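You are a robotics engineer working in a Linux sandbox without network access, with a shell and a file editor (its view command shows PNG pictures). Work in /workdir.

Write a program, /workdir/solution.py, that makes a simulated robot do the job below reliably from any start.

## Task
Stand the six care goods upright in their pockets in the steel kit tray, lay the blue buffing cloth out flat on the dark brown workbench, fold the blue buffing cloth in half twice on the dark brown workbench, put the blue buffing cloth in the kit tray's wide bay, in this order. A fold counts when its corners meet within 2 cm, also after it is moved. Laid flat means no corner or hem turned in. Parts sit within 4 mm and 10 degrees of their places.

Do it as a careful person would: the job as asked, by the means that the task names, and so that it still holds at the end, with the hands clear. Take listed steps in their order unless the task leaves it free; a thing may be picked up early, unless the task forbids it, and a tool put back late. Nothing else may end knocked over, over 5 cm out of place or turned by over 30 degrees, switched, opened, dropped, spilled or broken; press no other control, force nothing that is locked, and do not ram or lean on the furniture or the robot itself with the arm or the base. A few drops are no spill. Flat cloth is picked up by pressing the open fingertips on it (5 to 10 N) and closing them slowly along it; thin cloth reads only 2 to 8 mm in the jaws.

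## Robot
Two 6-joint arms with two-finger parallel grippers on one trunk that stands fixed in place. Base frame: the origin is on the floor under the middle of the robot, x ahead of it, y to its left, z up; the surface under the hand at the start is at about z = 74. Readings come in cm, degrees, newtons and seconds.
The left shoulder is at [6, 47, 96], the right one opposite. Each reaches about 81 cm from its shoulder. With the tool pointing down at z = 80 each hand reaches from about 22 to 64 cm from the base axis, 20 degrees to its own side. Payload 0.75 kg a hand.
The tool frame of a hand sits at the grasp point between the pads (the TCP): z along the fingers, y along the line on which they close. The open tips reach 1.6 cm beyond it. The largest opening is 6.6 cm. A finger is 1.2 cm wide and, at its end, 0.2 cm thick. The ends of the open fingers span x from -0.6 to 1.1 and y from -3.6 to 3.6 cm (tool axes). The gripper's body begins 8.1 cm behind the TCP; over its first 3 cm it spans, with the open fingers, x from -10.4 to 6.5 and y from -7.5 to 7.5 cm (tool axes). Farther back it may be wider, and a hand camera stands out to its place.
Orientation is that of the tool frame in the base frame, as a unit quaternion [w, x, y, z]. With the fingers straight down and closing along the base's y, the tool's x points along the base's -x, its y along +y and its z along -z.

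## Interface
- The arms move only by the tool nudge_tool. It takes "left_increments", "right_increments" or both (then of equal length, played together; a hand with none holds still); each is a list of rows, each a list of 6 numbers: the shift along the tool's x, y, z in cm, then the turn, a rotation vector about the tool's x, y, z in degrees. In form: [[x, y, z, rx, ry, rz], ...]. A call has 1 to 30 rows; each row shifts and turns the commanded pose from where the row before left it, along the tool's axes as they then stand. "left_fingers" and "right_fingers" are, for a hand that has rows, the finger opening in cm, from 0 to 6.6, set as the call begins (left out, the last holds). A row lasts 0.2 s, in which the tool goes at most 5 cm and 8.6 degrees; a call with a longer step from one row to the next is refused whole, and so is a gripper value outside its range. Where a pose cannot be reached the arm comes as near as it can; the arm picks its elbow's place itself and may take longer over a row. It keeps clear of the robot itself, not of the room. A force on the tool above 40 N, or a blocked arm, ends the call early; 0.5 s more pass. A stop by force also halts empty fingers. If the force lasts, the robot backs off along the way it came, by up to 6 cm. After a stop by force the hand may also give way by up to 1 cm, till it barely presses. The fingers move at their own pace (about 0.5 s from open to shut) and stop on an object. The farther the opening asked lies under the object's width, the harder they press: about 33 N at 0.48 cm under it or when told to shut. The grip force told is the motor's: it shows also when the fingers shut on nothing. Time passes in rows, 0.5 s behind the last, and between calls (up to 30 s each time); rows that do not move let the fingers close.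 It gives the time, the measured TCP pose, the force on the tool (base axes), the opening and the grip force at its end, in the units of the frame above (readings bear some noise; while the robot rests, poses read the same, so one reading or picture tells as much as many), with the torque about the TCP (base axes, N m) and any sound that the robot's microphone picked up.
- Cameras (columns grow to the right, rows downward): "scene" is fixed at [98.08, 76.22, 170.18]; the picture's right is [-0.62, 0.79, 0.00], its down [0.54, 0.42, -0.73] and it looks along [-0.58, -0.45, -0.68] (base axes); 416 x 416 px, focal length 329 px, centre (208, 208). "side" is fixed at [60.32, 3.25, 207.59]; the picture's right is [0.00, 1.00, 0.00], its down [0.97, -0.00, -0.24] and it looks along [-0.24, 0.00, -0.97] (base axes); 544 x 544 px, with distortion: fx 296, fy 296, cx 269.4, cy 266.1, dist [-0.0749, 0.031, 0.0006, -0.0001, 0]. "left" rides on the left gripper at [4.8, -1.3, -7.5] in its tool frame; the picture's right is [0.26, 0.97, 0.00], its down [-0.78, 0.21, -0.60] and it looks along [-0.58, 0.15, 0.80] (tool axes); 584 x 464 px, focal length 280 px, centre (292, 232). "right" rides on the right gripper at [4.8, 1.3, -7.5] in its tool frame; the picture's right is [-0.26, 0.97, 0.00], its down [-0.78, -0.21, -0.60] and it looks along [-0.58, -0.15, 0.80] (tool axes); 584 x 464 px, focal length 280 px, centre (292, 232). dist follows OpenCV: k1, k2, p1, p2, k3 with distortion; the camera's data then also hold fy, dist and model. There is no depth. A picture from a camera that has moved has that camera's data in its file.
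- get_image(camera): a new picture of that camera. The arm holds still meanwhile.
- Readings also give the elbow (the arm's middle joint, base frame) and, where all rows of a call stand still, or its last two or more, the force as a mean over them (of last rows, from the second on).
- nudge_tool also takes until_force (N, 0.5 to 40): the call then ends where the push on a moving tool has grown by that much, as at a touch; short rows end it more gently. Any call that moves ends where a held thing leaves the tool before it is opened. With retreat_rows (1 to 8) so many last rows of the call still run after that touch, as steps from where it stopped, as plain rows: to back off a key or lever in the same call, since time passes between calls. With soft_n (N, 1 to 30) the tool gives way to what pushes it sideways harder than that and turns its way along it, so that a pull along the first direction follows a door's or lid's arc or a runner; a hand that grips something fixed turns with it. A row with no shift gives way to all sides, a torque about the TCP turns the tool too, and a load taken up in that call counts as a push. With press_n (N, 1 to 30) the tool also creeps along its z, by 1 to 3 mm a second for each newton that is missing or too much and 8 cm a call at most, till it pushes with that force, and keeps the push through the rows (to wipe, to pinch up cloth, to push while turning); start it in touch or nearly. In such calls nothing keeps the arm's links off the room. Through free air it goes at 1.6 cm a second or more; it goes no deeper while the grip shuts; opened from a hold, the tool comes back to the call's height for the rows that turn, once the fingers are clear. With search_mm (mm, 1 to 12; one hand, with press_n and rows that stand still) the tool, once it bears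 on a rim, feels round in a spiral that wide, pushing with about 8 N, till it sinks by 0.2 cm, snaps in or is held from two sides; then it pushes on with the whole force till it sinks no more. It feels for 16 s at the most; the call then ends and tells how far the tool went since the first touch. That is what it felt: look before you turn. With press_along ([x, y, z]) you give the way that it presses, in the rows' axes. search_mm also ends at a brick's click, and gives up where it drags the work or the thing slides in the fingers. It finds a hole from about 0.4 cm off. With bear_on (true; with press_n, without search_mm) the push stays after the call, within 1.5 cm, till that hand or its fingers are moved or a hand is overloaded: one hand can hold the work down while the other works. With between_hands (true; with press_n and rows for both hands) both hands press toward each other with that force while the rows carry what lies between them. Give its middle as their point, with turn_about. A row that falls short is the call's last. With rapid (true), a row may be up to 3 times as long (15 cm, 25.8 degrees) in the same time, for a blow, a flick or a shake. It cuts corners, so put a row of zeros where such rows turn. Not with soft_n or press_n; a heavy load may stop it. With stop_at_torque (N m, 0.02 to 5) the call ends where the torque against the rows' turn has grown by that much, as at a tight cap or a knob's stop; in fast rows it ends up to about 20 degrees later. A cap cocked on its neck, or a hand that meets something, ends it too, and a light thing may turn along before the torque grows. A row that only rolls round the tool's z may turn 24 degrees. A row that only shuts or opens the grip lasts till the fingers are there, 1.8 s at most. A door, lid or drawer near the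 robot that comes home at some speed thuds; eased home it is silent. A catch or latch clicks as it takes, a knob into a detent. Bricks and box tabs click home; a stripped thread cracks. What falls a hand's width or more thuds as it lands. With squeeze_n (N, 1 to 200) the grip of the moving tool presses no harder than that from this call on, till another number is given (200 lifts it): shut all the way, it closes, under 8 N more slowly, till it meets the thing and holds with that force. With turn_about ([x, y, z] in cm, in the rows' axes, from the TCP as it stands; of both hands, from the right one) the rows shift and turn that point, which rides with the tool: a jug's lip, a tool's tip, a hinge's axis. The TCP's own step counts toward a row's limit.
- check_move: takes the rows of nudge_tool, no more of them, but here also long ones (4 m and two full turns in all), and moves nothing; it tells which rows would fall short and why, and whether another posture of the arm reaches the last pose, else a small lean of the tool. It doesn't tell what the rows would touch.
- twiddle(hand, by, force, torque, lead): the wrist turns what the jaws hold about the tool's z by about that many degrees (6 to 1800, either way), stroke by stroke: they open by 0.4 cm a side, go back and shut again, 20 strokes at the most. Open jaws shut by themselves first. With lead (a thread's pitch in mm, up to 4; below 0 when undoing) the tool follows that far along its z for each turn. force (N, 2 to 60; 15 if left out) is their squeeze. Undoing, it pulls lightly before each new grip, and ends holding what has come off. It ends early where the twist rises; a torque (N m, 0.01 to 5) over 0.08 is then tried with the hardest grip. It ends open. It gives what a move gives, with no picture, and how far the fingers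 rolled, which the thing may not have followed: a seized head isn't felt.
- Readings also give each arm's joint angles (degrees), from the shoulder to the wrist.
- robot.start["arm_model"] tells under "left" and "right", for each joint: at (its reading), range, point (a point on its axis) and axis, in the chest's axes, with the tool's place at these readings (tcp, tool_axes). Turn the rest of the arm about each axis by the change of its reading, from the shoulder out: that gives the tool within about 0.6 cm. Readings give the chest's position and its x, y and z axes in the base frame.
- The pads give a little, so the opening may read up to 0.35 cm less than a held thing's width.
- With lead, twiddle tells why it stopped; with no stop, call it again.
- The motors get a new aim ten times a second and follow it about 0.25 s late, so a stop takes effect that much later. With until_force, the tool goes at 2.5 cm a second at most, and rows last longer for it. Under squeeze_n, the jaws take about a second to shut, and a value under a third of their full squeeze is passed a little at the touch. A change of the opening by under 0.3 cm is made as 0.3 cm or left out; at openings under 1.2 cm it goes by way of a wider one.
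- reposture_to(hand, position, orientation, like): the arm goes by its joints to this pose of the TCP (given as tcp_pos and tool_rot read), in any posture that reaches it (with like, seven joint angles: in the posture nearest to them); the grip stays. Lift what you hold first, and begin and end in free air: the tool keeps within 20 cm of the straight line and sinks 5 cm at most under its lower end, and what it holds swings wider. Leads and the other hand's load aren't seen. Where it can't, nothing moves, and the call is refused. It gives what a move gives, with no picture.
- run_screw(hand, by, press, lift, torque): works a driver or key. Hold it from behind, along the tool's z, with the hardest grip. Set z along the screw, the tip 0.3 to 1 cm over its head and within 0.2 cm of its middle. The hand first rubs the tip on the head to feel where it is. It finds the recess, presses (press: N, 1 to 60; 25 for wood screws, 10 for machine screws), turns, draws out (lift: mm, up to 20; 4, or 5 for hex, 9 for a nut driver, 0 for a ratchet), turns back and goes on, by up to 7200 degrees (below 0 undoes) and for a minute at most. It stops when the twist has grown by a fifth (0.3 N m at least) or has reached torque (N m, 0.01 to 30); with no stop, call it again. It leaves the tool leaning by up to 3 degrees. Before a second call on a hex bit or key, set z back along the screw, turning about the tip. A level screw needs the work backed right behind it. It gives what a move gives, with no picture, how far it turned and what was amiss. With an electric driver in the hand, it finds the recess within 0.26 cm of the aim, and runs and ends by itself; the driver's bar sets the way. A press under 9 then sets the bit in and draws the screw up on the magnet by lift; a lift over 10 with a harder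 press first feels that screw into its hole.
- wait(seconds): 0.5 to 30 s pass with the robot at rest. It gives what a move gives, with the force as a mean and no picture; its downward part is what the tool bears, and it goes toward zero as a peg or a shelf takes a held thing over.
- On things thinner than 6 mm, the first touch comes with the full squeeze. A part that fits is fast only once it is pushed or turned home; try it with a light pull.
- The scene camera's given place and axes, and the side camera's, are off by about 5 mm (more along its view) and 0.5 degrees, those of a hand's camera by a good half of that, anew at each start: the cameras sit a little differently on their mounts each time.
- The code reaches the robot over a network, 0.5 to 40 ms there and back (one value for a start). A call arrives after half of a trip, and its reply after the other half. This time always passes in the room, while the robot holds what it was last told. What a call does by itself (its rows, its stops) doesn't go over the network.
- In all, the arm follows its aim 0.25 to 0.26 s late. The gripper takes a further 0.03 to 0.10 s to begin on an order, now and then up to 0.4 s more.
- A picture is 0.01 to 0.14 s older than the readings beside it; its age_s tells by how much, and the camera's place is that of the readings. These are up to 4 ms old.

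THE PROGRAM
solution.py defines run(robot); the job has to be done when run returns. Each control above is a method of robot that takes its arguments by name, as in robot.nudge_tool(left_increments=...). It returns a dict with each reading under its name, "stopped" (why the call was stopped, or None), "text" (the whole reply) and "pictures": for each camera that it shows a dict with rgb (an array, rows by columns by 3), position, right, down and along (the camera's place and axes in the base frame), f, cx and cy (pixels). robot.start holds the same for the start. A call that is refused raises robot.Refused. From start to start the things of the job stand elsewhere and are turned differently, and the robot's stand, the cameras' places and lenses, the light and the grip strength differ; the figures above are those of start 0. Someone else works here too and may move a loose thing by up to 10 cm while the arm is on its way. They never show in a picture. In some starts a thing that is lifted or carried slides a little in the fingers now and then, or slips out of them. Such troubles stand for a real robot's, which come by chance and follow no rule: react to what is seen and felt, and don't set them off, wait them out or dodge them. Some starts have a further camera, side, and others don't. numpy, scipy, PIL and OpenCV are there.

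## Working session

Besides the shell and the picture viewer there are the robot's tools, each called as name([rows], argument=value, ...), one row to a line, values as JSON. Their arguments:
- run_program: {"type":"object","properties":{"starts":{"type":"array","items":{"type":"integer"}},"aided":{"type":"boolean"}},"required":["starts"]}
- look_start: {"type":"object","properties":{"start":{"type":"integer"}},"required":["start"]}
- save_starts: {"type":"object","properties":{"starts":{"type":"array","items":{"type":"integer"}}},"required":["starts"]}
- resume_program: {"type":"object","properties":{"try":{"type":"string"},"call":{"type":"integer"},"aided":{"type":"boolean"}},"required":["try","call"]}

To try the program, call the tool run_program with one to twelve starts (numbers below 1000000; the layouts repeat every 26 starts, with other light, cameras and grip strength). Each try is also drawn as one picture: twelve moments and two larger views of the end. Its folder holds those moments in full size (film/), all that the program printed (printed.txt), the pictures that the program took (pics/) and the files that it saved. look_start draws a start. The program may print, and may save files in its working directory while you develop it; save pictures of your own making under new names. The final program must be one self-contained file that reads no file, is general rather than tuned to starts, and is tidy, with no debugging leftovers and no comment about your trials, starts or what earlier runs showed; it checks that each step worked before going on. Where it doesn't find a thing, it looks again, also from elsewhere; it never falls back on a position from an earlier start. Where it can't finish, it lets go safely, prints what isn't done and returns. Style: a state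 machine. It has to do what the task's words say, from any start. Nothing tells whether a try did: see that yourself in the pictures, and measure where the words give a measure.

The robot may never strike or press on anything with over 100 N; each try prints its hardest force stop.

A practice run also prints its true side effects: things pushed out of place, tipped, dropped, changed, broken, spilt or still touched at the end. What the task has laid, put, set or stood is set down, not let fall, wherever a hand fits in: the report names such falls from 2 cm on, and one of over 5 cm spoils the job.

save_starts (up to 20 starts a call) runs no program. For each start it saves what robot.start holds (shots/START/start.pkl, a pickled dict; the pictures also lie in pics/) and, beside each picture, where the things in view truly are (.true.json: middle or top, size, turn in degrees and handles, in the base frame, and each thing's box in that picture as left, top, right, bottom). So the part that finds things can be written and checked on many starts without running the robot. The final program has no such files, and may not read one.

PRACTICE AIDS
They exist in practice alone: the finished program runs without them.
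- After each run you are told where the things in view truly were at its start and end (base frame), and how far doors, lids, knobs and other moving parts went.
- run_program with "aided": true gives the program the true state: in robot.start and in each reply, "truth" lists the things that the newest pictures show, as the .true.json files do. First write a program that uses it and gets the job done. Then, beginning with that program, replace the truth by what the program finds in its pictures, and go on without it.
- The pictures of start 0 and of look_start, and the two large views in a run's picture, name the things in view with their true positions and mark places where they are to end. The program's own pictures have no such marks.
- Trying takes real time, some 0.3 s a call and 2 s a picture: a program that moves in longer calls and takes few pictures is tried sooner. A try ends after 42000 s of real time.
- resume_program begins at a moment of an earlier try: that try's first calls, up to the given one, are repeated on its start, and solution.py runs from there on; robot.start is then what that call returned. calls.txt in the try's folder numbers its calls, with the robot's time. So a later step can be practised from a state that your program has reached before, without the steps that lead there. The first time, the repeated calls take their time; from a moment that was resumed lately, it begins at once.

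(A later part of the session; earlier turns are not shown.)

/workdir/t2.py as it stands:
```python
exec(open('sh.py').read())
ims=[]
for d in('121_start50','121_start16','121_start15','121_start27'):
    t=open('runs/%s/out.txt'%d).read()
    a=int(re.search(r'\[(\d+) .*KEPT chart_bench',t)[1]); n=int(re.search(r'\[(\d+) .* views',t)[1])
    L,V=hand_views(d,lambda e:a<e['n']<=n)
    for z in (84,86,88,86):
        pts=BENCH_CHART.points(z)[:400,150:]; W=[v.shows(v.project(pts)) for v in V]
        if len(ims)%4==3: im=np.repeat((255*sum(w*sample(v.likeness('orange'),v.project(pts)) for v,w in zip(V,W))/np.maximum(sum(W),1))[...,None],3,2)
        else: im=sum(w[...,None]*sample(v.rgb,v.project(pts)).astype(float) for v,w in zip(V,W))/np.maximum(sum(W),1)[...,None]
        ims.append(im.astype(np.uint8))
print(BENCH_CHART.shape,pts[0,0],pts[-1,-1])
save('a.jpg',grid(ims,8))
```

```bash
cd /workdir && cat exp/t2.py; for r in 112 113 114 115 116 117 118; do echo == $r; cat runs/${r}_start1/out.txt runs/${r}_start1/printed.txt 2>/dev/null | grep -a "VARIANT\|TRUE\|open" | cut -c1-170 | tail -7; done
```

```text
BASE='/workdir/runs/107_start1/ck_379.pkl'; CALL=379
def face4(x,a,hem,v,u,k):
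    b=x.b; d=-v; taker=a; a=x.R; still={a:[[0.0]*6]}
    h=Hold2(a,hem+k.get('inside',1.8)*v,heading(v),None,0,6.6,k.get('F',6)); P('lean',h.lean)
    b.rise(a,80); b.travel(a,a.joints_for(h.tool().shifted(4*UP),h.joints),78,6.6)
    b.move(a,[h.tool().shifted(1.8*UP)],2.5); b.settle([a],0.2)
    for i,o1 in enumerate(k.get('os',(3.3,))):
        if i: b.send(still,6.6)
        b.follow({a:list(np.linspace(a.goal,h.pressing(),5)[1:])},free=False); b.send(still,o1,squeeze_n=200); rel(x,'stroke F%.0f'%a.force[2],hem,v,u)
        b.move(a,[h.tool().shifted(1.5*UP)],1.0,o1+0.5,free=False)
    b.move(a,[tips_at(hem-3*v+3*UP,pointing_down(heading(v),0))],2.0,6.6,free=False); b.look(a); b.park(a); rel(x,'arch',hem,v,u); a=taker
    d=about_z(k.get('yaw',22))@d; R0=pointing_down(heading(-d)+k.get('face',90)); R1=rolled(R0,d,k.get('roll',50)); o=k.get('o',4.5); deep=k.get('deep',2.2); up=k.get('up',0.9); side=k.get('slide',0)*u
    b.travel(a,a.joints_for(lower_tip(hem-4*v+6*UP,R1,o),np.zeros(6)),78,o); b.move(a,[lower_tip(hem-2.5*v+1.5*UP,R1,o),lower_tip(hem-2*v+0.5*UP,R1,o)],2.5,o); b.settle([a],0.2); z0=k.get('z0',-0.1)
    b.move(a,[lower_tip(hem-1.3*v+z0*UP,R1,o),lower_tip(hem+0.8*v+z0*UP,R1,o),lower_tip(hem+1.5*v+0.2*UP+0.7*side,R1,o),lower_tip(hem+deep*v+up*UP+side,R1,o)],0.6,free=False); b.look(a); rel(x,'in',hem,v,u)
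    b.follow({a:a.line([lower_tip(hem+deep*v+(up+0.3)*UP+side,R1,0)],1,3)},0.0,free=False); rel(x,'shut %.2f'%a.opening,hem,v,u)
    return R0
def experiment(job):
    x=X(job); L,R=x.L,x.R; b=x.b; k=variant(); w=job.world
    c=x.cloth('quarter')+vec(0,0.3,0); C=on_bench(c.mean(0)); v=direction(-91); u=direction(179); inset=k.get('inset',5); hem=C-inset*u
    R0=face4(x,L,hem,v,u,k); inset-=k.get('slide',0)
    T=w.tray; sg=k.get('sg',1); v2=sg*T.R[:,1]; bay=T.apply(vec(3.5,0,0)); bay[2]=FLOOR; spin=wrap(heading(v2)-heading(v)); u2=about_z(spin)@u
    E=bay-(9.7-2.2-k.get('short',1.0))*v2+(7.3-inset+k.get('ac',-1))*u2; d2=unit(v2-k.get('skew',0.25)*u2)
    H=k.get('H',18.0); run=k.get('run',17); end=k.get('end',0)
    pose=lambda p,f,r:reaching(L,p,about_z(f*spin)@rolled(R0,-about_z(k.get('yaw',22))@v,r))
    b.move(L,[pose(hem+5*UP,0,50),pose(hem+14*UP-2*v,0,45),pose(hem+24*UP-2*v,0,35)],2.5,free=False)
    S=E+run*d2
    b.move(L,[pose(hem+(S-hem)*f+26*UP,f,35*(1-f)) for f in (0.25,0.5,0.75,1)],2.5,free=False); b.wait(1.0); b.picture('scene'); result(x,'hang')
    way=[pose(S+(H+2)*UP,1,0)]+[pose(S-f*run*d2+(1.5+(H-1.5)*(1-f**k.get('p',1.3)))*UP,1,end*f) for f in (0.1,0.25,0.5,0.75,0.9,1)]
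    b.move(L,way[:4],2.0,free=False); b.move(L,way[4:],2.0,free=False); rel(x,'down',E,v2,u2); b.look(L)
    b.follow({L:L.line([way[-1].shifted(0.5*UP)],1,2)},2.0,free=False); b.move(L,[pose(E-1.5*v2+3.5*UP,1,end),pose(E-2*v2+12*UP,1,0)],1.5,free=False); rel(x,'free',E,v2,u2); result(x,'two'); overview(x,L,bay,(26,30,34))
== 112
[393 517s] arch open 0.26 top 76.3 [[35.9, -14.7, 74.8], [34.8, -14.4, 75.0], [34.1, -15.2, 74.2], [34.5, -15.3, 74.1]] sides [1.2, 1.3, 0.4, 1.7] diag 2.0 1.3
[398 527s] in open 0.25 top 77.4 [[35.6, -15.0, 75.6], [34.4, -14.8, 75.6], [34.1, -15.3, 74.6], [34.7, -15.3, 74.4]] sides [1.2, 1.2, 0.6, 1.5] diag 1.8 1.3
[400 528s] shut 0.38 open 0.26 top 77.3 [[34.6, -15.4, 77.0], [33.5, -15.3, 76.6], [33.8, -15.5, 74.9], [35.7, -15.4, 74.1]] sides [1.2, 1.7, 2.1, 3.1] diag 2.2 3.3
[405 537s] hang open 0.08 top 103.5 [[45.6, 24.9, 103.5], [45.1, 23.6, 103.5], [43.0, 25.3, 101.9], [43.5, 24.0, 98.0]] sides [1.4, 3.1, 4.1, 6.0] diag 3.1 5.7
[408 542s] down open 0.23 top 80.1 [[30.1, 22.3, 80.1], [30.6, 20.7, 79.9], [26.9, 21.8, 77.4], [28.1, 21.7, 75.7]] sides [1.7, 4.6, 2.1, 4.9] diag 4.2 5.0
[412 545s] free open 0.26 top 77.3 [[27.2, 20.6, 75.8], [26.8, 19.7, 75.7], [26.1, 21.2, 74.5], [27.5, 21.2, 74.5]] sides [1.0, 2.0, 1.4, 1.5] diag 1.8 2.0
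[413 545s] two open 0.26 top 77.3 [[27.2, 20.6, 75.8], [26.8, 19.7, 75.7], [26.1, 21.2, 74.5], [27.5, 21.2, 74.5]] sides [1.0, 2.0, 1.4, 1.5] diag 1.8 2.0
== 113
[392 516s] arch open 0.26 top 76.2 [[36.1, -14.7, 74.8], [34.9, -14.3, 75.1], [34.3, -15.1, 74.2], [35.0, -15.0, 74.1]] sides [1.3, 1.3, 0.7, 1.3] diag 1.9 1.2
[398 528s] in open 0.26 top 76.3 [[34.2, -15.7, 75.4], [32.9, -15.8, 75.4], [32.9, -16.3, 74.3], [33.6, -16.2, 74.1]] sides [1.3, 1.2, 0.7, 1.5] diag 1.8 1.5
[400 529s] shut 0.39 open 0.26 top 77.2 [[33.6, -15.7, 77.0], [32.5, -15.8, 76.8], [32.6, -15.9, 74.7], [33.7, -15.8, 74.2]] sides [1.1, 2.1, 1.2, 2.8] diag 2.5 2.9
[405 538s] hang open 0.07 top 103.4 [[46.5, 26.4, 103.4], [46.7, 25.3, 103.3], [44.7, 25.0, 102.3], [44.4, 25.0, 100.8]] sides [1.1, 2.3, 1.5, 3.6] diag 2.5 3.4
[408 543s] down open 0.24 top 79.3 [[30.9, 20.6, 79.3], [31.4, 19.5, 79.2], [28.5, 19.2, 77.6], [27.9, 20.0, 75.7]] sides [1.2, 3.3, 2.1, 4.7] diag 3.3 5.0
[412 546s] free open 0.26 top 77.1 [[27.7, 19.5, 76.4], [27.9, 18.8, 77.0], [27.6, 18.9, 76.3], [27.5, 19.3, 74.5]] sides [0.9, 0.8, 1.8, 1.9] diag 0.6 2.6
[413 546s] two open 0.26 top 77.1 [[27.7, 19.5, 76.4], [27.9, 18.8, 77.0], [27.6, 18.9, 76.3], [27.5, 19.3, 74.5]] sides [0.9, 0.8, 1.8, 1.9] diag 0.6 2.6
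== 114
[393 517s] arch open 0.26 top 76.1 [[35.7, -14.7, 74.8], [34.5, -14.4, 75.2], [34.1, -15.1, 74.2], [34.8, -15.0, 74.1]] sides [1.3, 1.3, 0.7, 1.2] diag 1.8 1.3
[398 527s] in open 0.25 top 77.3 [[35.6, -15.1, 75.2], [34.5, -14.7, 75.2], [34.3, -15.3, 74.2], [35.2, -15.3, 74.1]] sides [1.2, 1.2, 0.9, 1.2] diag 1.7 1.4
[400 529s] shut 0.36 open 0.26 top 77.2 [[34.5, -15.4, 77.0], [33.6, -15.4, 77.0], [33.8, -15.3, 74.4], [35.4, -15.1, 74.1]] sides [0.9, 2.6, 1.6, 3.1] diag 2.7 3.4
[405 538s] hang open 0.09 top 103.4 [[27.9, 31.7, 103.4], [28.5, 32.7, 103.2], [30.0, 31.3, 102.2], [31.6, 30.1, 98.2]] sides [1.2, 2.3, 4.5, 6.6] diag 2.5 6.4
[408 543s] down open 0.24 top 79.7 [[43.8, 34.7, 79.7], [44.4, 36.1, 78.9], [45.9, 29.6, 76.0], [45.7, 29.8, 74.5]] sides [1.7, 7.3, 1.5, 7.4] diag 6.6 7.8
[412 546s] free open 0.25 top 76.8 [[46.1, 35.7, 74.8], [46.6, 36.2, 74.5], [46.3, 30.7, 75.2], [45.8, 30.0, 74.5]] sides [0.8, 5.6, 1.1, 5.7] diag 5.0 6.3
[413 546s] two open 0.25 top 76.8 [[46.1, 35.7, 74.8], [46.6, 36.2, 74.5], [46.3, 30.7, 75.2], [45.8, 30.0, 74.5]] sides [0.8, 5.6, 1.1, 5.7] diag 5.0 6.3
== 115
[395 518s] arch open 0.26 top 76.2 [[35.6, -15.2, 75.1], [35.2, -14.6, 74.4], [33.6, -15.4, 74.2], [33.8, -15.5, 74.1]] sides [1.0, 1.8, 0.2, 2.1] diag 2.2 1.7
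[401 530s] in open 0.25 top 77.8 [[35.8, -15.8, 75.6], [35.6, -15.3, 74.8], [33.9, -15.8, 74.3], [34.3, -15.9, 74.1]] sides [1.0, 1.8, 0.5, 2.1] diag 2.3 1.6
[403 531s] shut 0.32 open 0.25 top 77.2 [[34.1, -15.5, 77.2], [33.1, -15.3, 76.5], [33.8, -15.3, 74.4], [33.0, -15.4, 74.1]] sides [1.2, 2.2, 0.9, 3.3] diag 2.8 2.4
[408 539s] hang open 0.11 top 103.3 [[45.7, 26.2, 103.3], [45.1, 24.8, 103.1], [42.5, 27.1, 100.9], [44.7, 22.2, 80.4]] sides [1.5, 4.1, 21.2, 23.3] diag 4.1 22.9
[411 544s] down open 0.22 top 79.1 [[29.4, 22.8, 79.1], [27.6, 23.4, 76.6], [29.2, 27.0, 76.1], [38.9, 23.5, 74.8]] sides [3.1, 4.0, 10.4, 10.5] diag 5.2 11.4
[415 547s] free open 0.23 top 77.5 [[27.1, 21.2, 76.8], [27.5, 22.2, 74.6], [27.3, 26.7, 74.7], [38.9, 23.5, 74.8]] sides [2.4, 4.5, 12.0, 12.2] diag 5.9 11.5
[416 547s] two open 0.23 top 77.5 [[27.1, 21.2, 76.8], [27.5, 22.2, 74.6], [27.3, 26.7, 74.7], [38.9, 23.5, 74.8]] sides [2.4, 4.5, 12.0, 12.2] diag 5.9 11.5
== 116
[393 517s] arch open 0.25 top 76.3 [[36.0, -14.7, 74.7], [34.5, -14.4, 75.2], [34.1, -15.0, 74.1], [34.9, -15.0, 74.1]] sides [1.6, 1.3, 0.8, 1.3] diag 2.0 1.3
[398 528s] in open 0.26 top 76.3 [[33.6, -16.5, 75.1], [32.1, -16.6, 75.4], [32.0, -17.0, 74.2], [32.9, -16.9, 74.1]] sides [1.5, 1.3, 0.9, 1.3] diag 1.9 1.6
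[400 529s] shut 0.31 open 0.26 top 76.9 [[32.9, -16.5, 76.5], [31.9, -16.6, 76.6], [31.7, -16.7, 74.9], [32.5, -16.8, 74.6]] sides [1.0, 1.7, 0.9, 2.0] diag 2.0 2.1
[405 538s] hang open 0.09 top 102.5 [[47.5, 24.2, 102.5], [48.1, 23.2, 102.5], [46.1, 22.5, 101.8], [45.4, 34.4, 79.1]] sides [1.2, 2.2, 25.6, 25.6] diag 2.3 26.1
[408 543s] down open 0.23 top 78.2 [[30.8, 20.8, 78.2], [31.3, 19.6, 78.2], [29.2, 19.6, 77.6], [36.4, 31.9, 74.5]] sides [1.3, 2.2, 14.6, 13.0] diag 2.1 13.8
[412 546s] free open 0.25 top 77.7 [[27.5, 20.0, 75.2], [27.3, 18.9, 75.5], [26.4, 19.1, 74.5], [36.4, 31.9, 74.5]] sides [1.2, 1.4, 16.2, 14.9] diag 1.6 15.9
[413 546s] two open 0.25 top 77.7 [[27.5, 20.0, 75.2], [27.3, 18.9, 75.5], [26.4, 19.1, 74.5], [36.4, 31.9, 74.5]] sides [1.2, 1.4, 16.2, 14.9] diag 1.6 15.9
== 117
[395 519s] arch open 0.26 top 76.2 [[35.9, -14.9, 74.8], [34.6, -14.5, 75.3], [34.2, -15.2, 74.2], [34.9, -15.2, 74.1]] sides [1.4, 1.4, 0.7, 1.3] diag 1.8 1.4
[401 530s] in open 0.26 top 76.3 [[33.5, -16.7, 75.0], [32.1, -16.7, 75.3], [32.0, -17.3, 74.1], [32.8, -17.1, 74.1]] sides [1.4, 1.3, 0.8, 1.2] diag 1.8 1.4
[403 532s] shut 0.32 open 0.26 top 76.8 [[32.8, -16.5, 76.3], [31.8, -16.7, 76.3], [31.8, -16.8, 74.6], [32.2, -16.7, 74.1]] sides [1.0, 1.7, 0.6, 2.3] diag 2.0 2.2
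[408 541s] hang open 0.08 top 102.3 [[25.8, 32.8, 102.2], [25.6, 33.7, 102.3], [27.0, 33.9, 101.3], [27.9, 21.4, 79.1]] sides [0.9, 1.7, 25.5, 25.8] diag 1.9 26.4
[411 546s] down open 0.23 top 78.0 [[43.6, 35.9, 78.0], [44.1, 36.8, 78.0], [44.7, 36.5, 76.7], [32.9, 22.5, 74.5]] sides [1.0, 1.5, 18.4, 17.5] diag 1.8 18.5
[415 549s] free open 0.25 top 77.5 [[45.4, 36.6, 75.4], [45.5, 37.4, 76.0], [45.2, 37.4, 75.3], [32.8, 22.5, 74.5]] sides [1.0, 0.8, 19.4, 18.9] diag 0.8 19.6
[416 549s] two open 0.25 top 77.5 [[45.4, 36.6, 75.4], [45.5, 37.4, 76.0], [45.2, 37.4, 75.3], [32.8, 22.5, 74.5]] sides [1.0, 0.8, 19.4, 18.9] diag 0.8 19.6
== 118
[380 500s] VARIANT inset=2.8
[381 500s] quarter open 0.26 top 75.9 [[35.7, -15.0, 74.9], [34.7, -14.6, 75.4], [34.3, -15.3, 74.1], [34.9, -15.2, 74.1]] sides [1.2, 1.5, 0.6, 1.1] diag 1.6 1.4
[386 508s] stroke F13 open 0.26 top 76.3 [[36.6, -15.1, 74.6], [36.2, -14.4, 74.3], [34.7, -14.9, 74.2], [34.7, -15.1, 74.1]] sides [0.9, 1.6, 0.2, 2.0] diag 2.0 1.7
[392 516s] arch open 0.26 top 76.1 [[35.5, -15.0, 75.1], [35.0, -14.5, 74.5], [33.5, -15.3, 74.2], [33.9, -15.3, 74.1]] sides [0.9, 1.7, 0.4, 1.9] diag 2.2 1.4
```

```bash
cd /workdir && cat src/c_arm.py
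```

```text
# ---------------------------------------------------------------- arms

class Trouble(Exception):
    """A step did not go as planned; the job looks again and decides anew."""


class Slip(Trouble):
    """A call ended early: what was held left the hand, or the hand met something."""


def box_points(xs, ys, zs):
    return np.array([(x, y, z) for x in xs for y in ys for z in zs], float)


def finger_points(side, opening):
    """Corners of one finger in the tool frame."""
    sections = ((TIP, -0.25, 0.95, 0.0, 0.2), (-3.1, -1.85, 1.9, 0.3, 2.2), (-5.9, -2.8, 2.7, 0.3, 2.4))
    return np.vstack([box_points((x0, x1), (side * (opening / 2 + y0), side * (opening / 2 + y1)), (z,))
                      for z, x0, x1, y0, y1 in sections])


GRIPPER = np.vstack([finger_points(-1, OPEN), finger_points(1, OPEN),
                     box_points((-10.4, 6.5), (-7.5, 7.5), (-8.1, -11.1))])


def finger_edges(opening):
    """Points on the fingertips' outline as the hand's camera sees it: points, tangents, outward directions."""
    rows = []
    for side in (-1, 1):
        y = opening / 2 + 0.013
        for start, along, length, outward in (
                (vec(0.855, side * y, TIP), vec(-1, 0, 0), 1.015, vec(0, -side, 0)),
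                (vec(-0.16, side * y, TIP), vec(-0.341, side * 0.089, -1), 4.5, vec(0, -side, 0)),
                (vec(0.855, side * (y + 0.153), TIP), vec(0.202, side * 0.427, -1), 3.5, vec(1, 0, 0))):
            rows += [(start + along * length * share, unit(along), outward) for share in np.linspace(0.15, 0.85, 14)]
    return [np.array(column) for column in zip(*rows)]


class Arm:
    """One arm: where it is read, where it truly is, and what to command to bring it somewhere.

    `errors` are the calibrated faults of the chain from the base to the camera: six joint offsets,
    the last link's shift and turn, and the base's shift and tilt."""

    ERROR_SPREAD = vec(1.2, 0.8, 0.5, 3, 3, 3, 0.3, 0.3, 0.4, 0.35, 0.35, 0.35, 0.9, 0.9, 0.4, 0.7, 0.7)
    JOINT_MARGIN = vec(5, 0.7, 5, 5, 5, 5)
    JOINT_PLAY = vec(0.08, 0.08, 0.08, 0.2, 0.25, 0.3)

    def __init__(self, side, start):
        self.side = side
        self.sign = 1 if side == "left" else -1
        chest = Pose(start["chest position"], Rotation.from_matrix(np.array(start["chest axes"]).T).as_matrix())
        self.model = Kinematics(start["arm_model"][side], chest)
        self.shoulder = self.model.shoulder
        self.note(start)
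        self.given_mount = self.read.inverse() @ View(start["pictures"][side]).pose
        self.mount = self.given_mount
        self.errors = np.zeros(len(self.ERROR_SPREAD))
        self.command, self.aim, self.goal = self.read, self.q.copy(), self.q.copy()
        self.drift = np.zeros(6)
        self.give = np.column_stack([(0, 0.16, 0.19, 0.5, 0.5, 0), (0.24, 0.55, 0.45, 0.17, 0.15, 0.23)])
        self.give_doubt = [np.diag(vec(sag, 0.15) ** 2) for sag in (0.01, 0.04, 0.04, 0.3, 0.3, 0.01)]

    def note(self, reply):
        self.read = Pose(reply[self.side + "_tcp_pos"], from_quaternion(reply[self.side + "_tool_rot"]))
        joints = np.array(reply[self.side + "_joint angles"])[self.model.used]
        finer = self.model.inverse(self.read, joints)
        self.q = finer if finer is not None and np.abs(finer - joints).max() < 0.5 else joints
        self.force = np.array(reply[self.side + "_wrist_force"], float)
        self.opening = reply[self.side + "_opening"]
        self.grip = reply[self.side + "_gripper_force"]

    # true poses

    def base_fault(self, errors):
        tilt = turn([errors[15], errors[16], 0.0])
        return Pose(errors[12:15] + self.shoulder - tilt @ self.shoulder, tilt)

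    def camera_at(self, q, errors=None):
        """The camera's true pose at joint readings q, and its twist for a unit of each error."""
        errors = self.errors if errors is None else errors
        tool, points, axes = self.model.chain(q + errors[:6])
        camera = tool @ self.given_mount.moved(errors[6:12])
        spin = lambda axes, about: np.vstack([np.radians(np.cross(axes, camera.p - about)).T, axes.T])
        slide = lambda axes: np.vstack([axes.T, np.zeros((3, 3))])
        slope = np.hstack([spin(axes, points), slide(tool.R.T), spin(tool.R.T, camera.p),
                           slide(np.eye(3)), spin(np.eye(3)[:2], self.shoulder)])
        return self.base_fault(errors) @ camera, slope

    def last_link(self):
        return self.given_mount.moved(self.errors[6:12]) @ self.mount.inverse()

    def tool_at(self, q):
        return self.base_fault(self.errors) @ self.model.forward(q + self.errors[:6]) @ self.last_link()

    @property
    def tool(self):
        return self.tool_at(self.q)

    def joints_for(self, pose, seed=None):
        """Joint readings at which the tool truly stands at `pose`, or None if that is out of easy reach."""
        plain = self.base_fault(self.errors).inverse() @ pose @ self.last_link().inverse()
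        q = self.model.solve(plain, (self.goal if seed is None else seed) + self.errors[:6])
        if q is None:
            return None
        q = q - self.errors[:6]
        low, high = self.model.limits.T + np.outer((1, -1), self.JOINT_MARGIN)
        easy = (q > low).all() and (q < high).all() and q[2] > 18 and q[4] > 8 and abs(q[3]) < 110
        return q if easy else None

    def viewpoints(self, point, distances, clear=85.0):
        """Joints at which the camera looks at a point from behind the fingers, the nearest and steepest first."""
        outward = heading(point - self.shoulder)
        for distance, yaw, lean in itertools.product(distances, (0, -50, 50, -100, 100), (0, 12, 24, -15)):
            R = pointing_down(outward + yaw, lean)
            tool = Pose(point - R @ self.mount.apply(distance * unit((0, -0.28, 1))), R)
            q = self.joints_for(tool, np.zeros(6))
            if q is not None and tool.apply(GRIPPER)[:, 2].min() > clear and tool.p[0] > 22:
                yield q

    # sag and friction

    def loads(self, q):
        """Rough gravity torque on each joint."""
        tool, points, axes = self.model.chain(q)
        masses = ((0.8, (points[1] + points[2]) / 2, 1), (0.6, (points[2] + points[4]) / 2, 2),
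                  (0.9, points[4] + (tool.p - points[4]) * 0.42 - tool.R[:, 0], 5))
        torque = np.zeros(6)
        for mass, centre, last in masses:
            lever = np.cross(centre - points[:last + 1], UP)
            torque[:last + 1] -= 0.0981 * mass * (lever * axes[:last + 1]).sum(1)
        return torque

    def aim_for(self, q, drift):
        """Joint command that brings the joints to q, when they last moved the way of `drift` (-1 to 1)."""
        return q - self.give[:, 0] * self.loads(q) + self.give[:, 1] * drift

    def learn_give(self, moved):
        """Refine sag and friction from where the joints came to rest in free air."""
        loads = self.loads(self.q)
        for i in np.flatnonzero(moved & (np.abs(self.drift) > 0.95)):
            feature = vec(loads[i], -self.drift[i])
            doubt = self.give_doubt[i]
            gain = doubt @ feature / (feature @ doubt @ feature + 0.25 ** 2)
            self.give[i] += gain * np.clip(self.q[i] - self.aim[i] - self.give[i] @ feature, -0.8, 0.8)
            self.give_doubt[i] = doubt - np.outer(gain, feature @ doubt)

    def row_to(self, aim):
        """The row that takes the command to the joint aim."""
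        pose = self.model.forward(aim)
        step = self.command.inverse() @ pose
        self.command, self.aim = pose, aim
        return [float(v) for v in (*step.p, *turn_of(step.R))]

    def rows_along(self, joints):
        rows = []
        for q in joints:
            self.drift = np.clip(self.drift + (q - self.goal) / 0.15, -1, 1)
            self.goal = q
            rows.append(self.row_to(self.aim_for(q, self.drift)))
        return rows

    def line(self, poses, step, count=None, seed=None):
        """Joints along straight lines from the present goal through the poses, or None."""
        q = self.goal if seed is None else seed
        here, joints = self.tool_at(q), []
        for pose in poses:
            pieces = count or self.pieces(here, pose, step)
            for share in np.arange(1, pieces + 1) / pieces:
                q, before = self.joints_for(here.toward(pose, share), q), q
                if q is None or np.abs(q - before).max() > 40:
                    return None
                joints.append(q)
            here = pose
        return joints

    @staticmethod
    def pieces(here, there, step):
        twist = here.twist_to(there)
        return max(1, int(np.ceil(max(norm(twist[:3]) / step, norm(twist[3:]) / min(7.0, 3.5 * step)))))

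    def sweep(self, q, seed=None):
        """Joints along a straight line in joint space, in steps that a row allows."""
        start = self.goal if seed is None else seed
        probes = [self.model.forward(start + (q - start) * share) for share in np.linspace(0, 1, 7)]
        count = 6 * max(norm(a.twist_to(b)[:3]) / 3.8 for a, b in zip(probes, probes[1:]))
        count = int(np.ceil(max(count, 6 * max(norm(a.twist_to(b)[3:]) / 7 for a, b in zip(probes, probes[1:])), 1)))
        return [start + (q - start) * share for share in np.arange(1, count + 1) / count]


class Body:
    """The robot: moves of one or both arms, grips and pictures."""

    def __init__(self, robot):
        self.robot = robot
        self.left, self.right = Arm("left", robot.start), Arm("right", robot.start)
        self.arms = (self.left, self.right)
        self.fixed_cameras = [name for name in ("side", "scene") if name in robot.start["pictures"]]
        self.bench_tints = {}

    def other(self, arm):
        return self.right if arm is self.left else self.left

    def note(self, reply):
        for arm in self.arms:
            arm.note(reply)

    def synchronise(self, arm, lift=0.0):
        """Make the command a known pose again, close to where the arm stands."""
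        for rise in (lift, lift + 1.5, lift + 4.0):
            q = arm.model.inverse(arm.read.shifted(rise * UP), arm.q)
            if q is None:
                continue
            aim = arm.aim_for(q, np.zeros(6))
            pose = arm.model.forward(aim)
            like = np.insert(aim, 2, 0.0).tolist()
            try:
                self.note(self.robot.reposture_to(hand=arm.side, position=pose.p.tolist(),
                                                  orientation=to_quaternion(pose.R), like=like))
            except self.robot.Refused:
                continue
            arm.command, arm.aim, arm.goal, arm.drift = pose, aim, q, np.zeros(6)
            return
        arm.goal, arm.drift = arm.q.copy(), np.zeros(6)
        arm.aim = arm.aim_for(arm.q, arm.drift)
        arm.command = arm.model.forward(arm.aim)

    def send(self, rows, fingers=None, **options):
        """Play rows, given for each arm, together; raises Slip if a call ends early."""
        length = max(len(own) for own in rows.values())
        for first in range(0, length, 30):
            call = dict(options)
            for arm, own in rows.items():
                call[arm.side + "_increments"] = (own + [[0.0] * 6] * (length - len(own)))[first:first + 30]
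                if fingers is not None:
                    call[arm.side + "_fingers"] = float(fingers)
            try:
                reply = self.robot.nudge_tool(**call)
                self.note(reply)
                stopped = reply["stopped"] or next((key for key in reply if "out of reach" in key), None)
            except self.robot.Refused as refusal:
                stopped = str(refusal)
            if stopped:
                for arm in rows:
                    self.synchronise(arm, 0.5)
                raise Slip(stopped)

    def follow(self, joints, fingers=None, free=True, **options):
        """Take each arm along its list of joint readings."""
        before = {arm: arm.q for arm in joints}
        self.send({arm: arm.rows_along(path) for arm, path in joints.items()}, fingers, **options)
        if free:
            for arm in joints:
                arm.learn_give(np.abs(arm.q - before[arm]) > 1.5)

    def move(self, arm, poses, step=3.0, fingers=None, free=True):
        """Take the tool along straight lines through the poses."""
        joints = arm.line(poses, step)
        if joints is None:
            raise Trouble("the %s hand cannot go there" % arm.side)
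        self.follow({arm: joints}, fingers, free)

    def move_both(self, poses, step=3.0, fingers=None, free=True):
        """Take several tools along straight lines through their poses, in step with each other."""
        joints = {arm: [arm.goal] for arm in poses}
        for stage in zip(*poses.values()):
            count = max(arm.pieces(arm.tool_at(joints[arm][-1]), pose, step) for arm, pose in zip(poses, stage))
            for arm, pose in zip(poses, stage):
                part = arm.line([pose], step, count, joints[arm][-1])
                if part is None:
                    raise Trouble("the %s hand cannot go there" % arm.side)
                joints[arm] += part
        self.follow({arm: path[1:] for arm, path in joints.items()}, fingers, free)

    def travel(self, arm, q, clear=87.0, fingers=None):
        """Swing the arm by its joints to q, raising it on the way so that the gripper stays above `clear`."""
        lowest = lambda joints: arm.tool_at(joints).apply(GRIPPER)[:, 2].min()
        clear = min(clear, lowest(arm.goal) - 0.3, lowest(q) - 0.3)
        for raised in (0, 6, 12, 18, 26, 36):
            middle = (arm.goal + q) / 2 - vec(0, raised, 0, 0, 0, 0)
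            path = arm.sweep(middle) + arm.sweep(q, middle) if raised else arm.sweep(q)
            if min(lowest(joints) for joints in path) >= clear:
                break
        self.follow({arm: path}, fingers)

    def park(self, arm):
        """Take the hand up and out to its own side."""
        pose = Pose(vec(24, 66 * arm.sign, 106), pointing_down(45 * arm.sign))
        if norm(arm.tool.p - pose.p) > 5:
            self.rise(arm)
            self.travel(arm, arm.joints_for(pose, np.zeros(6)))

    def rise(self, arm, clear=85.0):
        """Lift the hand straight up until the whole gripper is above `clear`."""
        tool = arm.tool_at(arm.goal)
        lacking = clear - tool.apply(GRIPPER)[:, 2].min()
        if lacking > 0.5:
            joints = arm.line([tool.shifted(lacking * UP)], 2.5) or arm.sweep(arm.goal - vec(0, lacking * 1.2, 0, 0, 0, 0))
            self.follow({arm: joints}, free=False)

    def settle(self, arms, tolerance, tries=4):
        """Work against friction until each tool is within `tolerance` of its goal."""
        for _ in range(tries):
            rows = {}
            for arm in arms:
                miss = arm.goal - arm.q
                if norm(arm.tool.apply([0, 0, 3]) - arm.tool_at(arm.goal).apply([0, 0, 3])) > tolerance:
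                    turned = (np.abs(miss) > 0.12) & (miss * arm.drift < 0)
                    wanted = np.where(turned, np.sign(miss), arm.drift)
                    aim = arm.aim + np.clip(miss, -3, 3) * 0.9 + 0.6 * arm.give[:, 1] * (wanted - arm.drift)
                    arm.drift = wanted
                    rows[arm] = [arm.row_to(aim)]
            if not rows:
                return
            self.send(rows)

    def fingers(self, arms, opening, **options):
        """Open or shut the fingers, with the joints eased first so that the jolt does not move them on."""
        for arm in arms:
            arm.drift = np.zeros(6)
        self.send({arm: [arm.row_to(arm.aim_for(arm.goal, arm.drift))] for arm in arms})
        self.set_fingers(arms, opening, **options)

    def set_fingers(self, arms, opening, **options):
        self.send({arm: [[0.0] * 6] for arm in arms}, opening, **options)

    def wait(self, seconds):
        self.note(self.robot.wait(seconds=seconds))

    def picture(self, camera):
        view = View(self.robot.get_image(camera=camera)["pictures"][camera])
        tints = self.bench_tints.setdefault(camera, [])
        if len(tints) < 12:
            tints += [tint for tint in [view.measure_bench()] if tint is not None]
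        if tints:
            view.bench_tint = np.median(tints, axis=0)
        return view

    def look(self, arm):
        """A picture from a hand's camera at its calibrated pose, with the fingers masked."""
        view = self.picture(arm.side)
        view.q = arm.q.copy()
        view.pose = arm.camera_at(arm.q)[0]
        tool = arm.tool
        for side in (-1, 1):
            view.hide(tool.apply(finger_points(side, arm.opening)), 18 if arm.mount is arm.given_mount else 6)
        return view


def fit_mount(arm, views):
    """The camera's true place on the gripper, from the open fingers' outline in several pictures."""
    view = copy.copy(views[0])
    brightest = np.percentile([v.shade for v in views], 80, axis=0).astype(np.float32)
    points, tangents, outward = finger_edges(OPEN)
    fault = np.zeros(6)
    for reach in (24, 14, 8, 4, 3):
        view.pose = arm.given_mount.moved(fault)
        pixels, normals = view.normals(points, tangents, outward)
        steps, values = profiles(brightest, pixels, normals, reach + 1)
        offsets, found = peaks(steps[1:-1], values[:, 2:] - values[:, :-2], 0.05, 0.4, np.diff(np.exp(values))[:, 1:])
        edges = pixels + offsets[:, None] * normals

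        def misses(x):
            seen = view.pixels(arm.given_mount.moved(x).local(points))
            return ((seen - edges) * normals).sum(1)[found] / (reach / 4)

        fault = robust_fit(misses, fault, spread(0.3, 0.3, 0.4, 0.3, 0.3, 0.3))[0]
    return arm.given_mount.moved(fault)
```

```bash
cd /workdir && cat src/g_sheet.py && sed -n 1,120p src/f_plan.py
```

```text
# ---------------------------------------------------------------- seeing the cloth

LENGTH, WIDTH = 38.8, 29.3
CLOTH_POINTS = BENCH_CHART.points(BENCH + 0.2)


def over(values, limit):
    return np.maximum(values - limit, 0)


def angle_between(a, b):
    return np.degrees(np.arccos(np.clip(a @ b, -1, 1)))


def flat(point):
    return vec(point[0], point[1], 0.0)


def on_bench(point):
    return vec(point[0], point[1], BENCH)


def disk(radius):
    size = 2 * int(round(radius / BENCH_CHART.cell)) + 1
    return cv2.getStructuringElement(cv2.MORPH_ELLIPSE, (size, size))


def sharpness(view, points, steepest=0.68):
    """How well a view shows points on the bench: 0 where it does not, or only at a slant."""
    distance = np.linalg.norm(points - view.pose.p, axis=-1)
    steep = (view.pose.p[2] - points[..., 2]) / distance
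    return np.where(view.shows(view.project(points)) & (steep > steepest), steep ** 3 / distance, 0)


def cloth_chart(view):
    """How much each cell of the bench's chart looks like the cloth, blue or white amid blue, in a view."""
    tint = view.tint - view.bench_tint.astype(np.float32)
    blueness = tint[..., 1] - tint[..., 0]
    blue_or_white = np.clip(np.minimum((blueness + 0.3 * tint[..., 2] - 0.42) / 0.3, (blueness - 0.12) / 0.1) + 0.5, 0, 1)
    pixels = view.project(CLOTH_POINTS)
    blue = cv2.morphologyEx((sample(view.likeness("blue"), pixels) > 0.5).astype(np.uint8), cv2.MORPH_OPEN, disk(0.2))
    return sample(blue_or_white, pixels) * cv2.dilate(blue, disk(1.4))


def weave_chart(view):
    """For each cell, a complex number whose angle is four times the heading of the cloth's white lines there."""
    blueness = cv2.GaussianBlur(sample(view.tint[..., 1] - view.tint[..., 0], view.project(CLOTH_POINTS)), (0, 0), 1.2)
    slope = np.gradient(blueness, axis=1) + 1j * np.gradient(blueness, axis=0)
    return ndimage.uniform_filter(slope ** 4 / (np.abs(slope) ** 2 + 1e-9), 7)


def white_line(view, point, along):
    """The shift from a point to the white line that runs by it in the given direction; none if no line shows."""
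    across, steps = np.cross(UP, along), np.arange(-2.3, 2.31, 0.1)
    points = point + 0.2 * UP + steps[:, None, None] * across + np.arange(-1, 2.5, 0.2)[:, None] * along
    redness = np.median(sample(view.tint[..., 0] - view.tint[..., 1], view.project(points)), axis=1)
    peak = over(redness - np.median(redness), 0.5 * (redness.max() - np.median(redness))) * (np.abs(steps - steps[redness.argmax()]) < 0.7)
    P('  line %.2f at %.2f' % (redness.max() - np.median(redness), peak @ steps / (peak.sum() + 1e-9)))
    return across * (peak @ steps / peak.sum() if peak.max() > 0.08 else 0.0)


Tip = collections.namedtuple("Tip", "place legs flaw")


class Sheet:
    """The cloth as views of the bench show it, each place taken from the view that shows it best."""

    def __init__(self, world):
        self.bench = world.surface()
        self.likeness, self.sharpness = np.zeros((2, *BENCH_CHART.shape), np.float32)
        self.mask, self.weave = np.zeros(BENCH_CHART.shape, np.uint8), np.zeros(BENCH_CHART.shape, complex)
        self.area, self.outline, self.depth = 0.0, None, None

    def add(self, view):
        likeness, shown = cloth_chart(view), sharpness(view, CLOTH_POINTS)
        better = shown > self.sharpness
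        self.likeness[better], self.sharpness[better] = likeness[better], shown[better]
        self.weave[better] = weave_chart(view)[better]
        mask = cv2.morphologyEx((cv2.GaussianBlur(self.likeness, (0, 0), 0.7) > 0.5).astype(np.uint8), cv2.MORPH_OPEN, disk(0.4))
        pieces, count = ndimage.label(mask)
        sizes = ndimage.sum(self.bench, pieces, range(1, count + 1)) * BENCH_CHART.cell ** 2
        if count and sizes.max() > 8:
            self.mask = ndimage.binary_fill_holes(pieces == 1 + sizes.argmax()).astype(np.uint8)
            contour = cv2.findContours(self.mask, cv2.RETR_EXTERNAL, cv2.CHAIN_APPROX_NONE)[0][0][:, 0]
            self.outline = np.column_stack([BENCH_CHART.places(contour), np.full(len(contour), BENCH)])
            self.area = self.mask.sum() * BENCH_CHART.cell ** 2
            self.depth = distance_chart(self.mask == 0) - distance_chart(self.mask == 1)

    def unseen(self):
        """Points to which the cloth may go on beyond what the views show."""
        return CLOTH_POINTS[(cv2.dilate(self.mask, disk(1.0)) > 0) & (self.sharpness == 0)]

    def rectangle(self):
        """The least rectangle round the cloth: a frame with y along its long side, toward the left, and its size."""
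        (x, y), size, angle = cv2.minAreaRect(self.outline[:, :2].astype(np.float32))
        return Pose(vec(x, y, BENCH), about_z(wrap(angle + 90 * (size[0] > size[1]), 180))), np.sort(size)

    def corner(self, far, left):
        """Where the cloth's edges meet at a corner of its rectangle, given by signs, and how far it stays from there."""
        frame, size = self.rectangle()
        points = frame.local(self.outline)[:, :2] * (far, left)
        gaps = np.linalg.norm(points - size / 2, axis=1)
        corner = np.percentile(points[gaps < gaps.min() + 4.5], 85, axis=0)
        return frame.apply(np.append(corner * (far, left), 0)), np.linalg.norm(points - corner, axis=1).min()

    def strays(self, size):
        """How far at the most the outline strays from a rectangle of that size: by its corners' places, and by cuts and dents."""
        signs = np.array([(1, 1), (1, -1), (-1, -1), (-1, 1)])
        corners, cuts = zip(*[self.corner(*sign) for sign in signs])
        seen, ideal = (points @ (1, 1j) for points in (np.array(corners)[:, :2], signs * (size + 0.6) / 2))
        fitted = seen.mean() + ideal * np.exp(1j * np.angle(np.vdot(ideal, seen - seen.mean())))
        dents = -on_chart(self.depth, np.linspace(corners, np.roll(corners, 1, axis=0), 60))
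        return np.abs(seen - fitted).max(), max(*cuts, dents.max())

    def tips(self):
        """The outline's convex corners, each with the directions of its two legs and how unlike a true corner it is."""
        ring = np.vstack([self.outline, self.outline[:1]])
        run = np.append(0, np.cumsum(np.linalg.norm(np.diff(ring, axis=0), axis=1)))
        steps = np.arange(0, run[-1], 0.2)
        at = lambda shift: np.column_stack([np.interp(steps + shift, run, ring[:, i], period=run[-1]) for i in range(3)])
        bulge = on_chart(self.depth, (at(-2.5) + at(2.5)) / 2) > 0
        bulge = bulge * np.linalg.norm((at(-2.5) + at(2.5)) / 2 - at(0), axis=1)
        found = np.flatnonzero((bulge == ndimage.maximum_filter1d(bulge, 21, mode="wrap")) & (bulge > 0.6))
        legs = [[unit(at(5 * side)[i] - at(side)[i]) for side in (-1, 1)] for i in found]
        return [Tip(at(0)[i], pair, min(abs(angle_between(*pair) - 90) / 30, 1) + min(over(1.35, bulge[i]) / 0.5, 1))
                for i, pair in zip(found, legs)]

    def alignment(self, start, end, parts=4):
        """How well the white lines on the cloth's side of a line follow it, from -1 to 1: they do along a hem that lies on top."""
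        inward = unit(np.cross(end - start, UP))
        inward *= np.sign(inward @ (self.outline.mean(0) - start))
        points = np.linspace(start, end, 160)[:, None] + np.arange(0, 6, 0.25)[:, None] * inward
        weave = (on_chart(self.weave, points) * (on_chart(self.depth, points) > 1.2)).reshape(parts, -1)
        return np.mean((weave.sum(1) * np.exp(-4j * np.radians(heading(end - start)))).real / (np.abs(weave).sum(1) + 1e-3))

    def true_corners(self):
        """The places of the outline's tips, those first that are square and lie along the white lines."""
        doubt = lambda tip: tip.flaw - sum(self.alignment(tip.place, tip.place + 9 * leg, 1) for leg in tip.legs)
        return [tip.place for tip in sorted(self.tips(), key=doubt)]

    def offset(self, view, point, radius):
        """How far from where it was charted a closer view shows the cloth round a point, or None if it differs."""
        likeness, shown = cloth_chart(view), sharpness(view, CLOTH_POINTS, 0.4)
        column, row = np.round(BENCH_CHART.cells(point)).astype(int)
        half, reach = int(radius / BENCH_CHART.cell), 20
        around = lambda chart, size: cv2.getRectSubPix(np.float32(chart), (2 * size + 1,) * 2, (float(column), float(row)))
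        weight = around(shown > 0, half) * disk(half * BENCH_CHART.cell)
        misfit = cv2.matchTemplate(around(self.likeness, half + reach), around(likeness, half), cv2.TM_SQDIFF, mask=weight)
        shifts = np.stack(np.meshgrid(*[np.arange(-reach, reach + 1)] * 2), -1) * BENCH_CHART.cell
        misfit = misfit * BENCH_CHART.cell ** 2 + 0.3 * np.linalg.norm(shifts, axis=2)
        share = np.exp((misfit.min() - misfit) / 0.3)
        shift = (shifts * share[..., None]).sum((0, 1)) / share.sum()
        cloth = (around(likeness, half) * weight).sum() * BENCH_CHART.cell ** 2
        P('  offset', -shift, 'misfit %.1f cloth %.0f' % (misfit.min(), cloth))
        return flat(-shift) if misfit.min() < 2 + radius and norm(shift) < 3.6 and cloth > 6 else None


# ---------------------------------------------------------------- what stands where, and how to move it

BIN_TOP, BIN_HALF, HEAP_TOP = 85.7, 14.0, 80.0
PLATE_FRONT, PLATE_TOP = 18.3, 84.0


@functools.lru_cache(maxsize=None)
def gripper_cloud(opening):
    """Points all over the gripper and the wrist, in the tool frame."""
    parts = [box_points(np.linspace(-10.4, 6.5, 12), np.linspace(-7.5, 7.5, 11), (-8.1,)),
             box_points((-10.4, 6.5), np.linspace(-7.5, 7.5, 11), (-9.6, -11.1)),
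             round_points(*[(4.5, z) for z in (-14, -17, -20, -23)])[::3]]
    for side in (-1, 1):
        sections = finger_points(side, opening).reshape(3, 4, 3)
        for a, b in zip(sections, sections[1:]):
            corners = np.linspace(a, b, 8)
            parts += [corners.reshape(-1, 3), ((corners[:, :2] + corners[:, 2:]) / 2).reshape(-1, 3)]
    return np.vstack(parts)


def distance_chart(mask):
    """For each cell of the bench's chart, the distance in cm to the nearest cell of the mask."""
    return np.minimum(cv2.distanceTransform((~mask).astype(np.uint8), cv2.DIST_L2, 3) * BENCH_CHART.cell, 99)


def on_chart(chart, points):
    """Values of a chart of the bench under the points."""
    index = np.clip(np.round(BENCH_CHART.cells(points)), 0, np.array(BENCH_CHART.shape[::-1]) - 1).astype(int)
    return chart[index[..., 1], index[..., 0]]


class World:
    """What is known to stand on the bench."""

    def __init__(self, tray):
        self.tray, self.tray_doubt = tray, np.zeros((3, 3))
        self.things, self.cramped = [], []
        self.bare = np.zeros(BENCH_CHART.shape, bool)
        self.to_bin = self.to_cloth = self.to_any = self.room = distance_chart(self.bare)

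    def chart(self, views):
        """Note where the bench is bare, and where the bin and the cloth are."""
        self.bare = np.any([bench_grain(view)[1] > 0 for view in views], axis=0)
        points = BENCH_CHART.points(BENCH)

        def covered_by(colour):
            seen = np.any([(sample(view.likeness(colour), view.project(points)) > 0.5) & view.shows(view.project(points))
                           for view in views], axis=0)
            return cv2.morphologyEx((seen & ~self.bare).astype(np.uint8), cv2.MORPH_OPEN, np.ones((7, 7), np.uint8)) > 0

        self.to_bin = distance_chart(covered_by("orange")) - 2.5
        self.to_cloth = distance_chart(covered_by("blue") & (ndimage.binary_fill_holes(
            cv2.morphologyEx(self.bare.astype(np.uint8), cv2.MORPH_CLOSE, np.ones((25, 25), np.uint8)))))

    def chart_rim(self, views):
        """Find the bin's pale rim, which juts out well beyond its foot."""
        pixels = [view.project(BENCH_CHART.points(BIN_TOP - 1.2)) for view in views]
        shown = [view.shows(own) for view, own in zip(views, pixels)]
        glow = [sample(np.clip(tint[..., 0] - tint[..., 1] - 0.25, 0, 0.3) * np.clip(tint[..., 2], 0, 2), own)
                for view, own in zip(views, pixels) for tint in [view.tint - view.bench_tint.astype(np.float32)]]
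        glow = np.float32(sum(np.multiply(glow, shown)) / (sum(shown) + 0.5))
        x, y = np.meshgrid(np.arange(-2, 22, BENCH_CHART.cell), np.arange(-16, 16, BENCH_CHART.cell))
        inside = np.minimum(x, BIN_HALF - np.abs(y))
        match = cv2.matchTemplate(glow, np.float32(np.sign(inside) * (np.abs(inside) < 1.2)), cv2.TM_CCORR)
        row, column = np.unravel_index(match.argmax(), match.shape)
        x, y, _ = np.moveaxis(BENCH_CHART.points(0) - BENCH_CHART.points(0)[row, column] - (2, 16, 0), 2, 0)
        rim = (x > 0) & (np.abs(y) < BIN_HALF)
        P('  rim', match.max(), BENCH_CHART.points(0)[row, column] + (2, 16, 0))
        self.to_bin = distance_chart(rim) - 0.8 if (self.to_bin[rim] < 0).any() else self.to_bin - 5

    def chart_room(self, views, cloth):
        """Note the open bench on which the cloth may be laid, and how far each place is from what stands there."""
        bare = np.any([bench_grain(view)[1] > 0 for view in views], axis=0)
        self.bare = self.bare | bare
        points = BENCH_CHART.points(BENCH)
        tray = (np.abs(self.tray.local(points)[..., :2]) < TRAY_HALF).all(2)
        free = ndimage.binary_fill_holes(cv2.morphologyEx((bare | cloth).astype(np.uint8), cv2.MORPH_CLOSE, np.ones((15, 15)))) & ~tray
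        rags = np.any([(sample(view.likeness("yellow"), view.project(points)) > 0.5) & view.shows(view.project(points)) for view in views], 0)
        rags = ndimage.binary_opening(rags & ~bare & ~ndimage.binary_dilation(tray, iterations=40), iterations=3)
        self.to_cloth = distance_chart(rags)
        standing = [np.linalg.norm(points - thing.middle, axis=2) < 5 for thing in self.things if thing.pocket is None]
        standing = np.any([tray, rags, self.to_bin < 2, points[..., 0] < PLATE_FRONT, *standing], 0)
        self.to_any, self.room = distance_chart(standing), distance_chart(standing | ~free)

    def surface(self):
        """Where the bench is, going by its bare parts."""
        seen = cv2.morphologyEx(self.bare.astype(np.uint8), cv2.MORPH_OPEN, np.ones((15, 15), np.uint8))
        return cv2.fillConvexPoly(np.zeros_like(seen), cv2.convexHull(cv2.findNonZero(seen)), 1) > 0

    def tray_touched(self, by=1.0):
        self.tray_doubt = self.tray_doubt + np.diag((by * vec(0.3, 0.3, 1.0)) ** 2)

    def move_tray(self, tray):
        for thing in self.things:
            if thing.pocket is not None:
                thing.pose = tray @ self.tray.inverse() @ thing.pose
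        self.tray = tray

    def track_tray(self, view):
        """Fit a hand's view to the tray, and move the tray by its likely share of the misfit.

        Returns the tray as it stands relative to that camera and how unsure its pockets' place is, or None."""
        view, read = copy.copy(view), view.pose
        for thing in self.things:
            if thing.pocket is not None:
                view.hide(thing.points, 4)
        goods = np.max([view.likeness(colour) for colour in ("red", "yellow", "green", "pink", "blue")], axis=0) > 0.7
        view.hidden = view.hidden | cv2.dilate(cv2.erode(goods.astype(np.uint8), np.ones((5, 5))), np.ones((15, 15)))
        lever = -np.column_stack([np.eye(6)[:, :2], np.append(np.radians(np.cross(UP, read.p - self.tray.p)), UP)])
        scatter = np.linalg.inv(spread(0.2, 0.2, 0.15, 0.4, 0.4, 0.4)) + lever @ self.tray_doubt @ lever.T
        fits = []
        for shift in [np.zeros(3)] + [0.6 * direction(angle) for angle in range(0, 360, 60)]:
            view.pose = read
            share, information = fit_view(view, self.tray.shifted(shift), np.linalg.inv(scatter), (12, 8, 5, 3, 3))
            fits.append((share - 0.05 * norm(shift), shift, view.pose, information))
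            if share > 0.85:
                break
        share, shift, pose, information = max(fits, key=lambda fit: fit[0])
```

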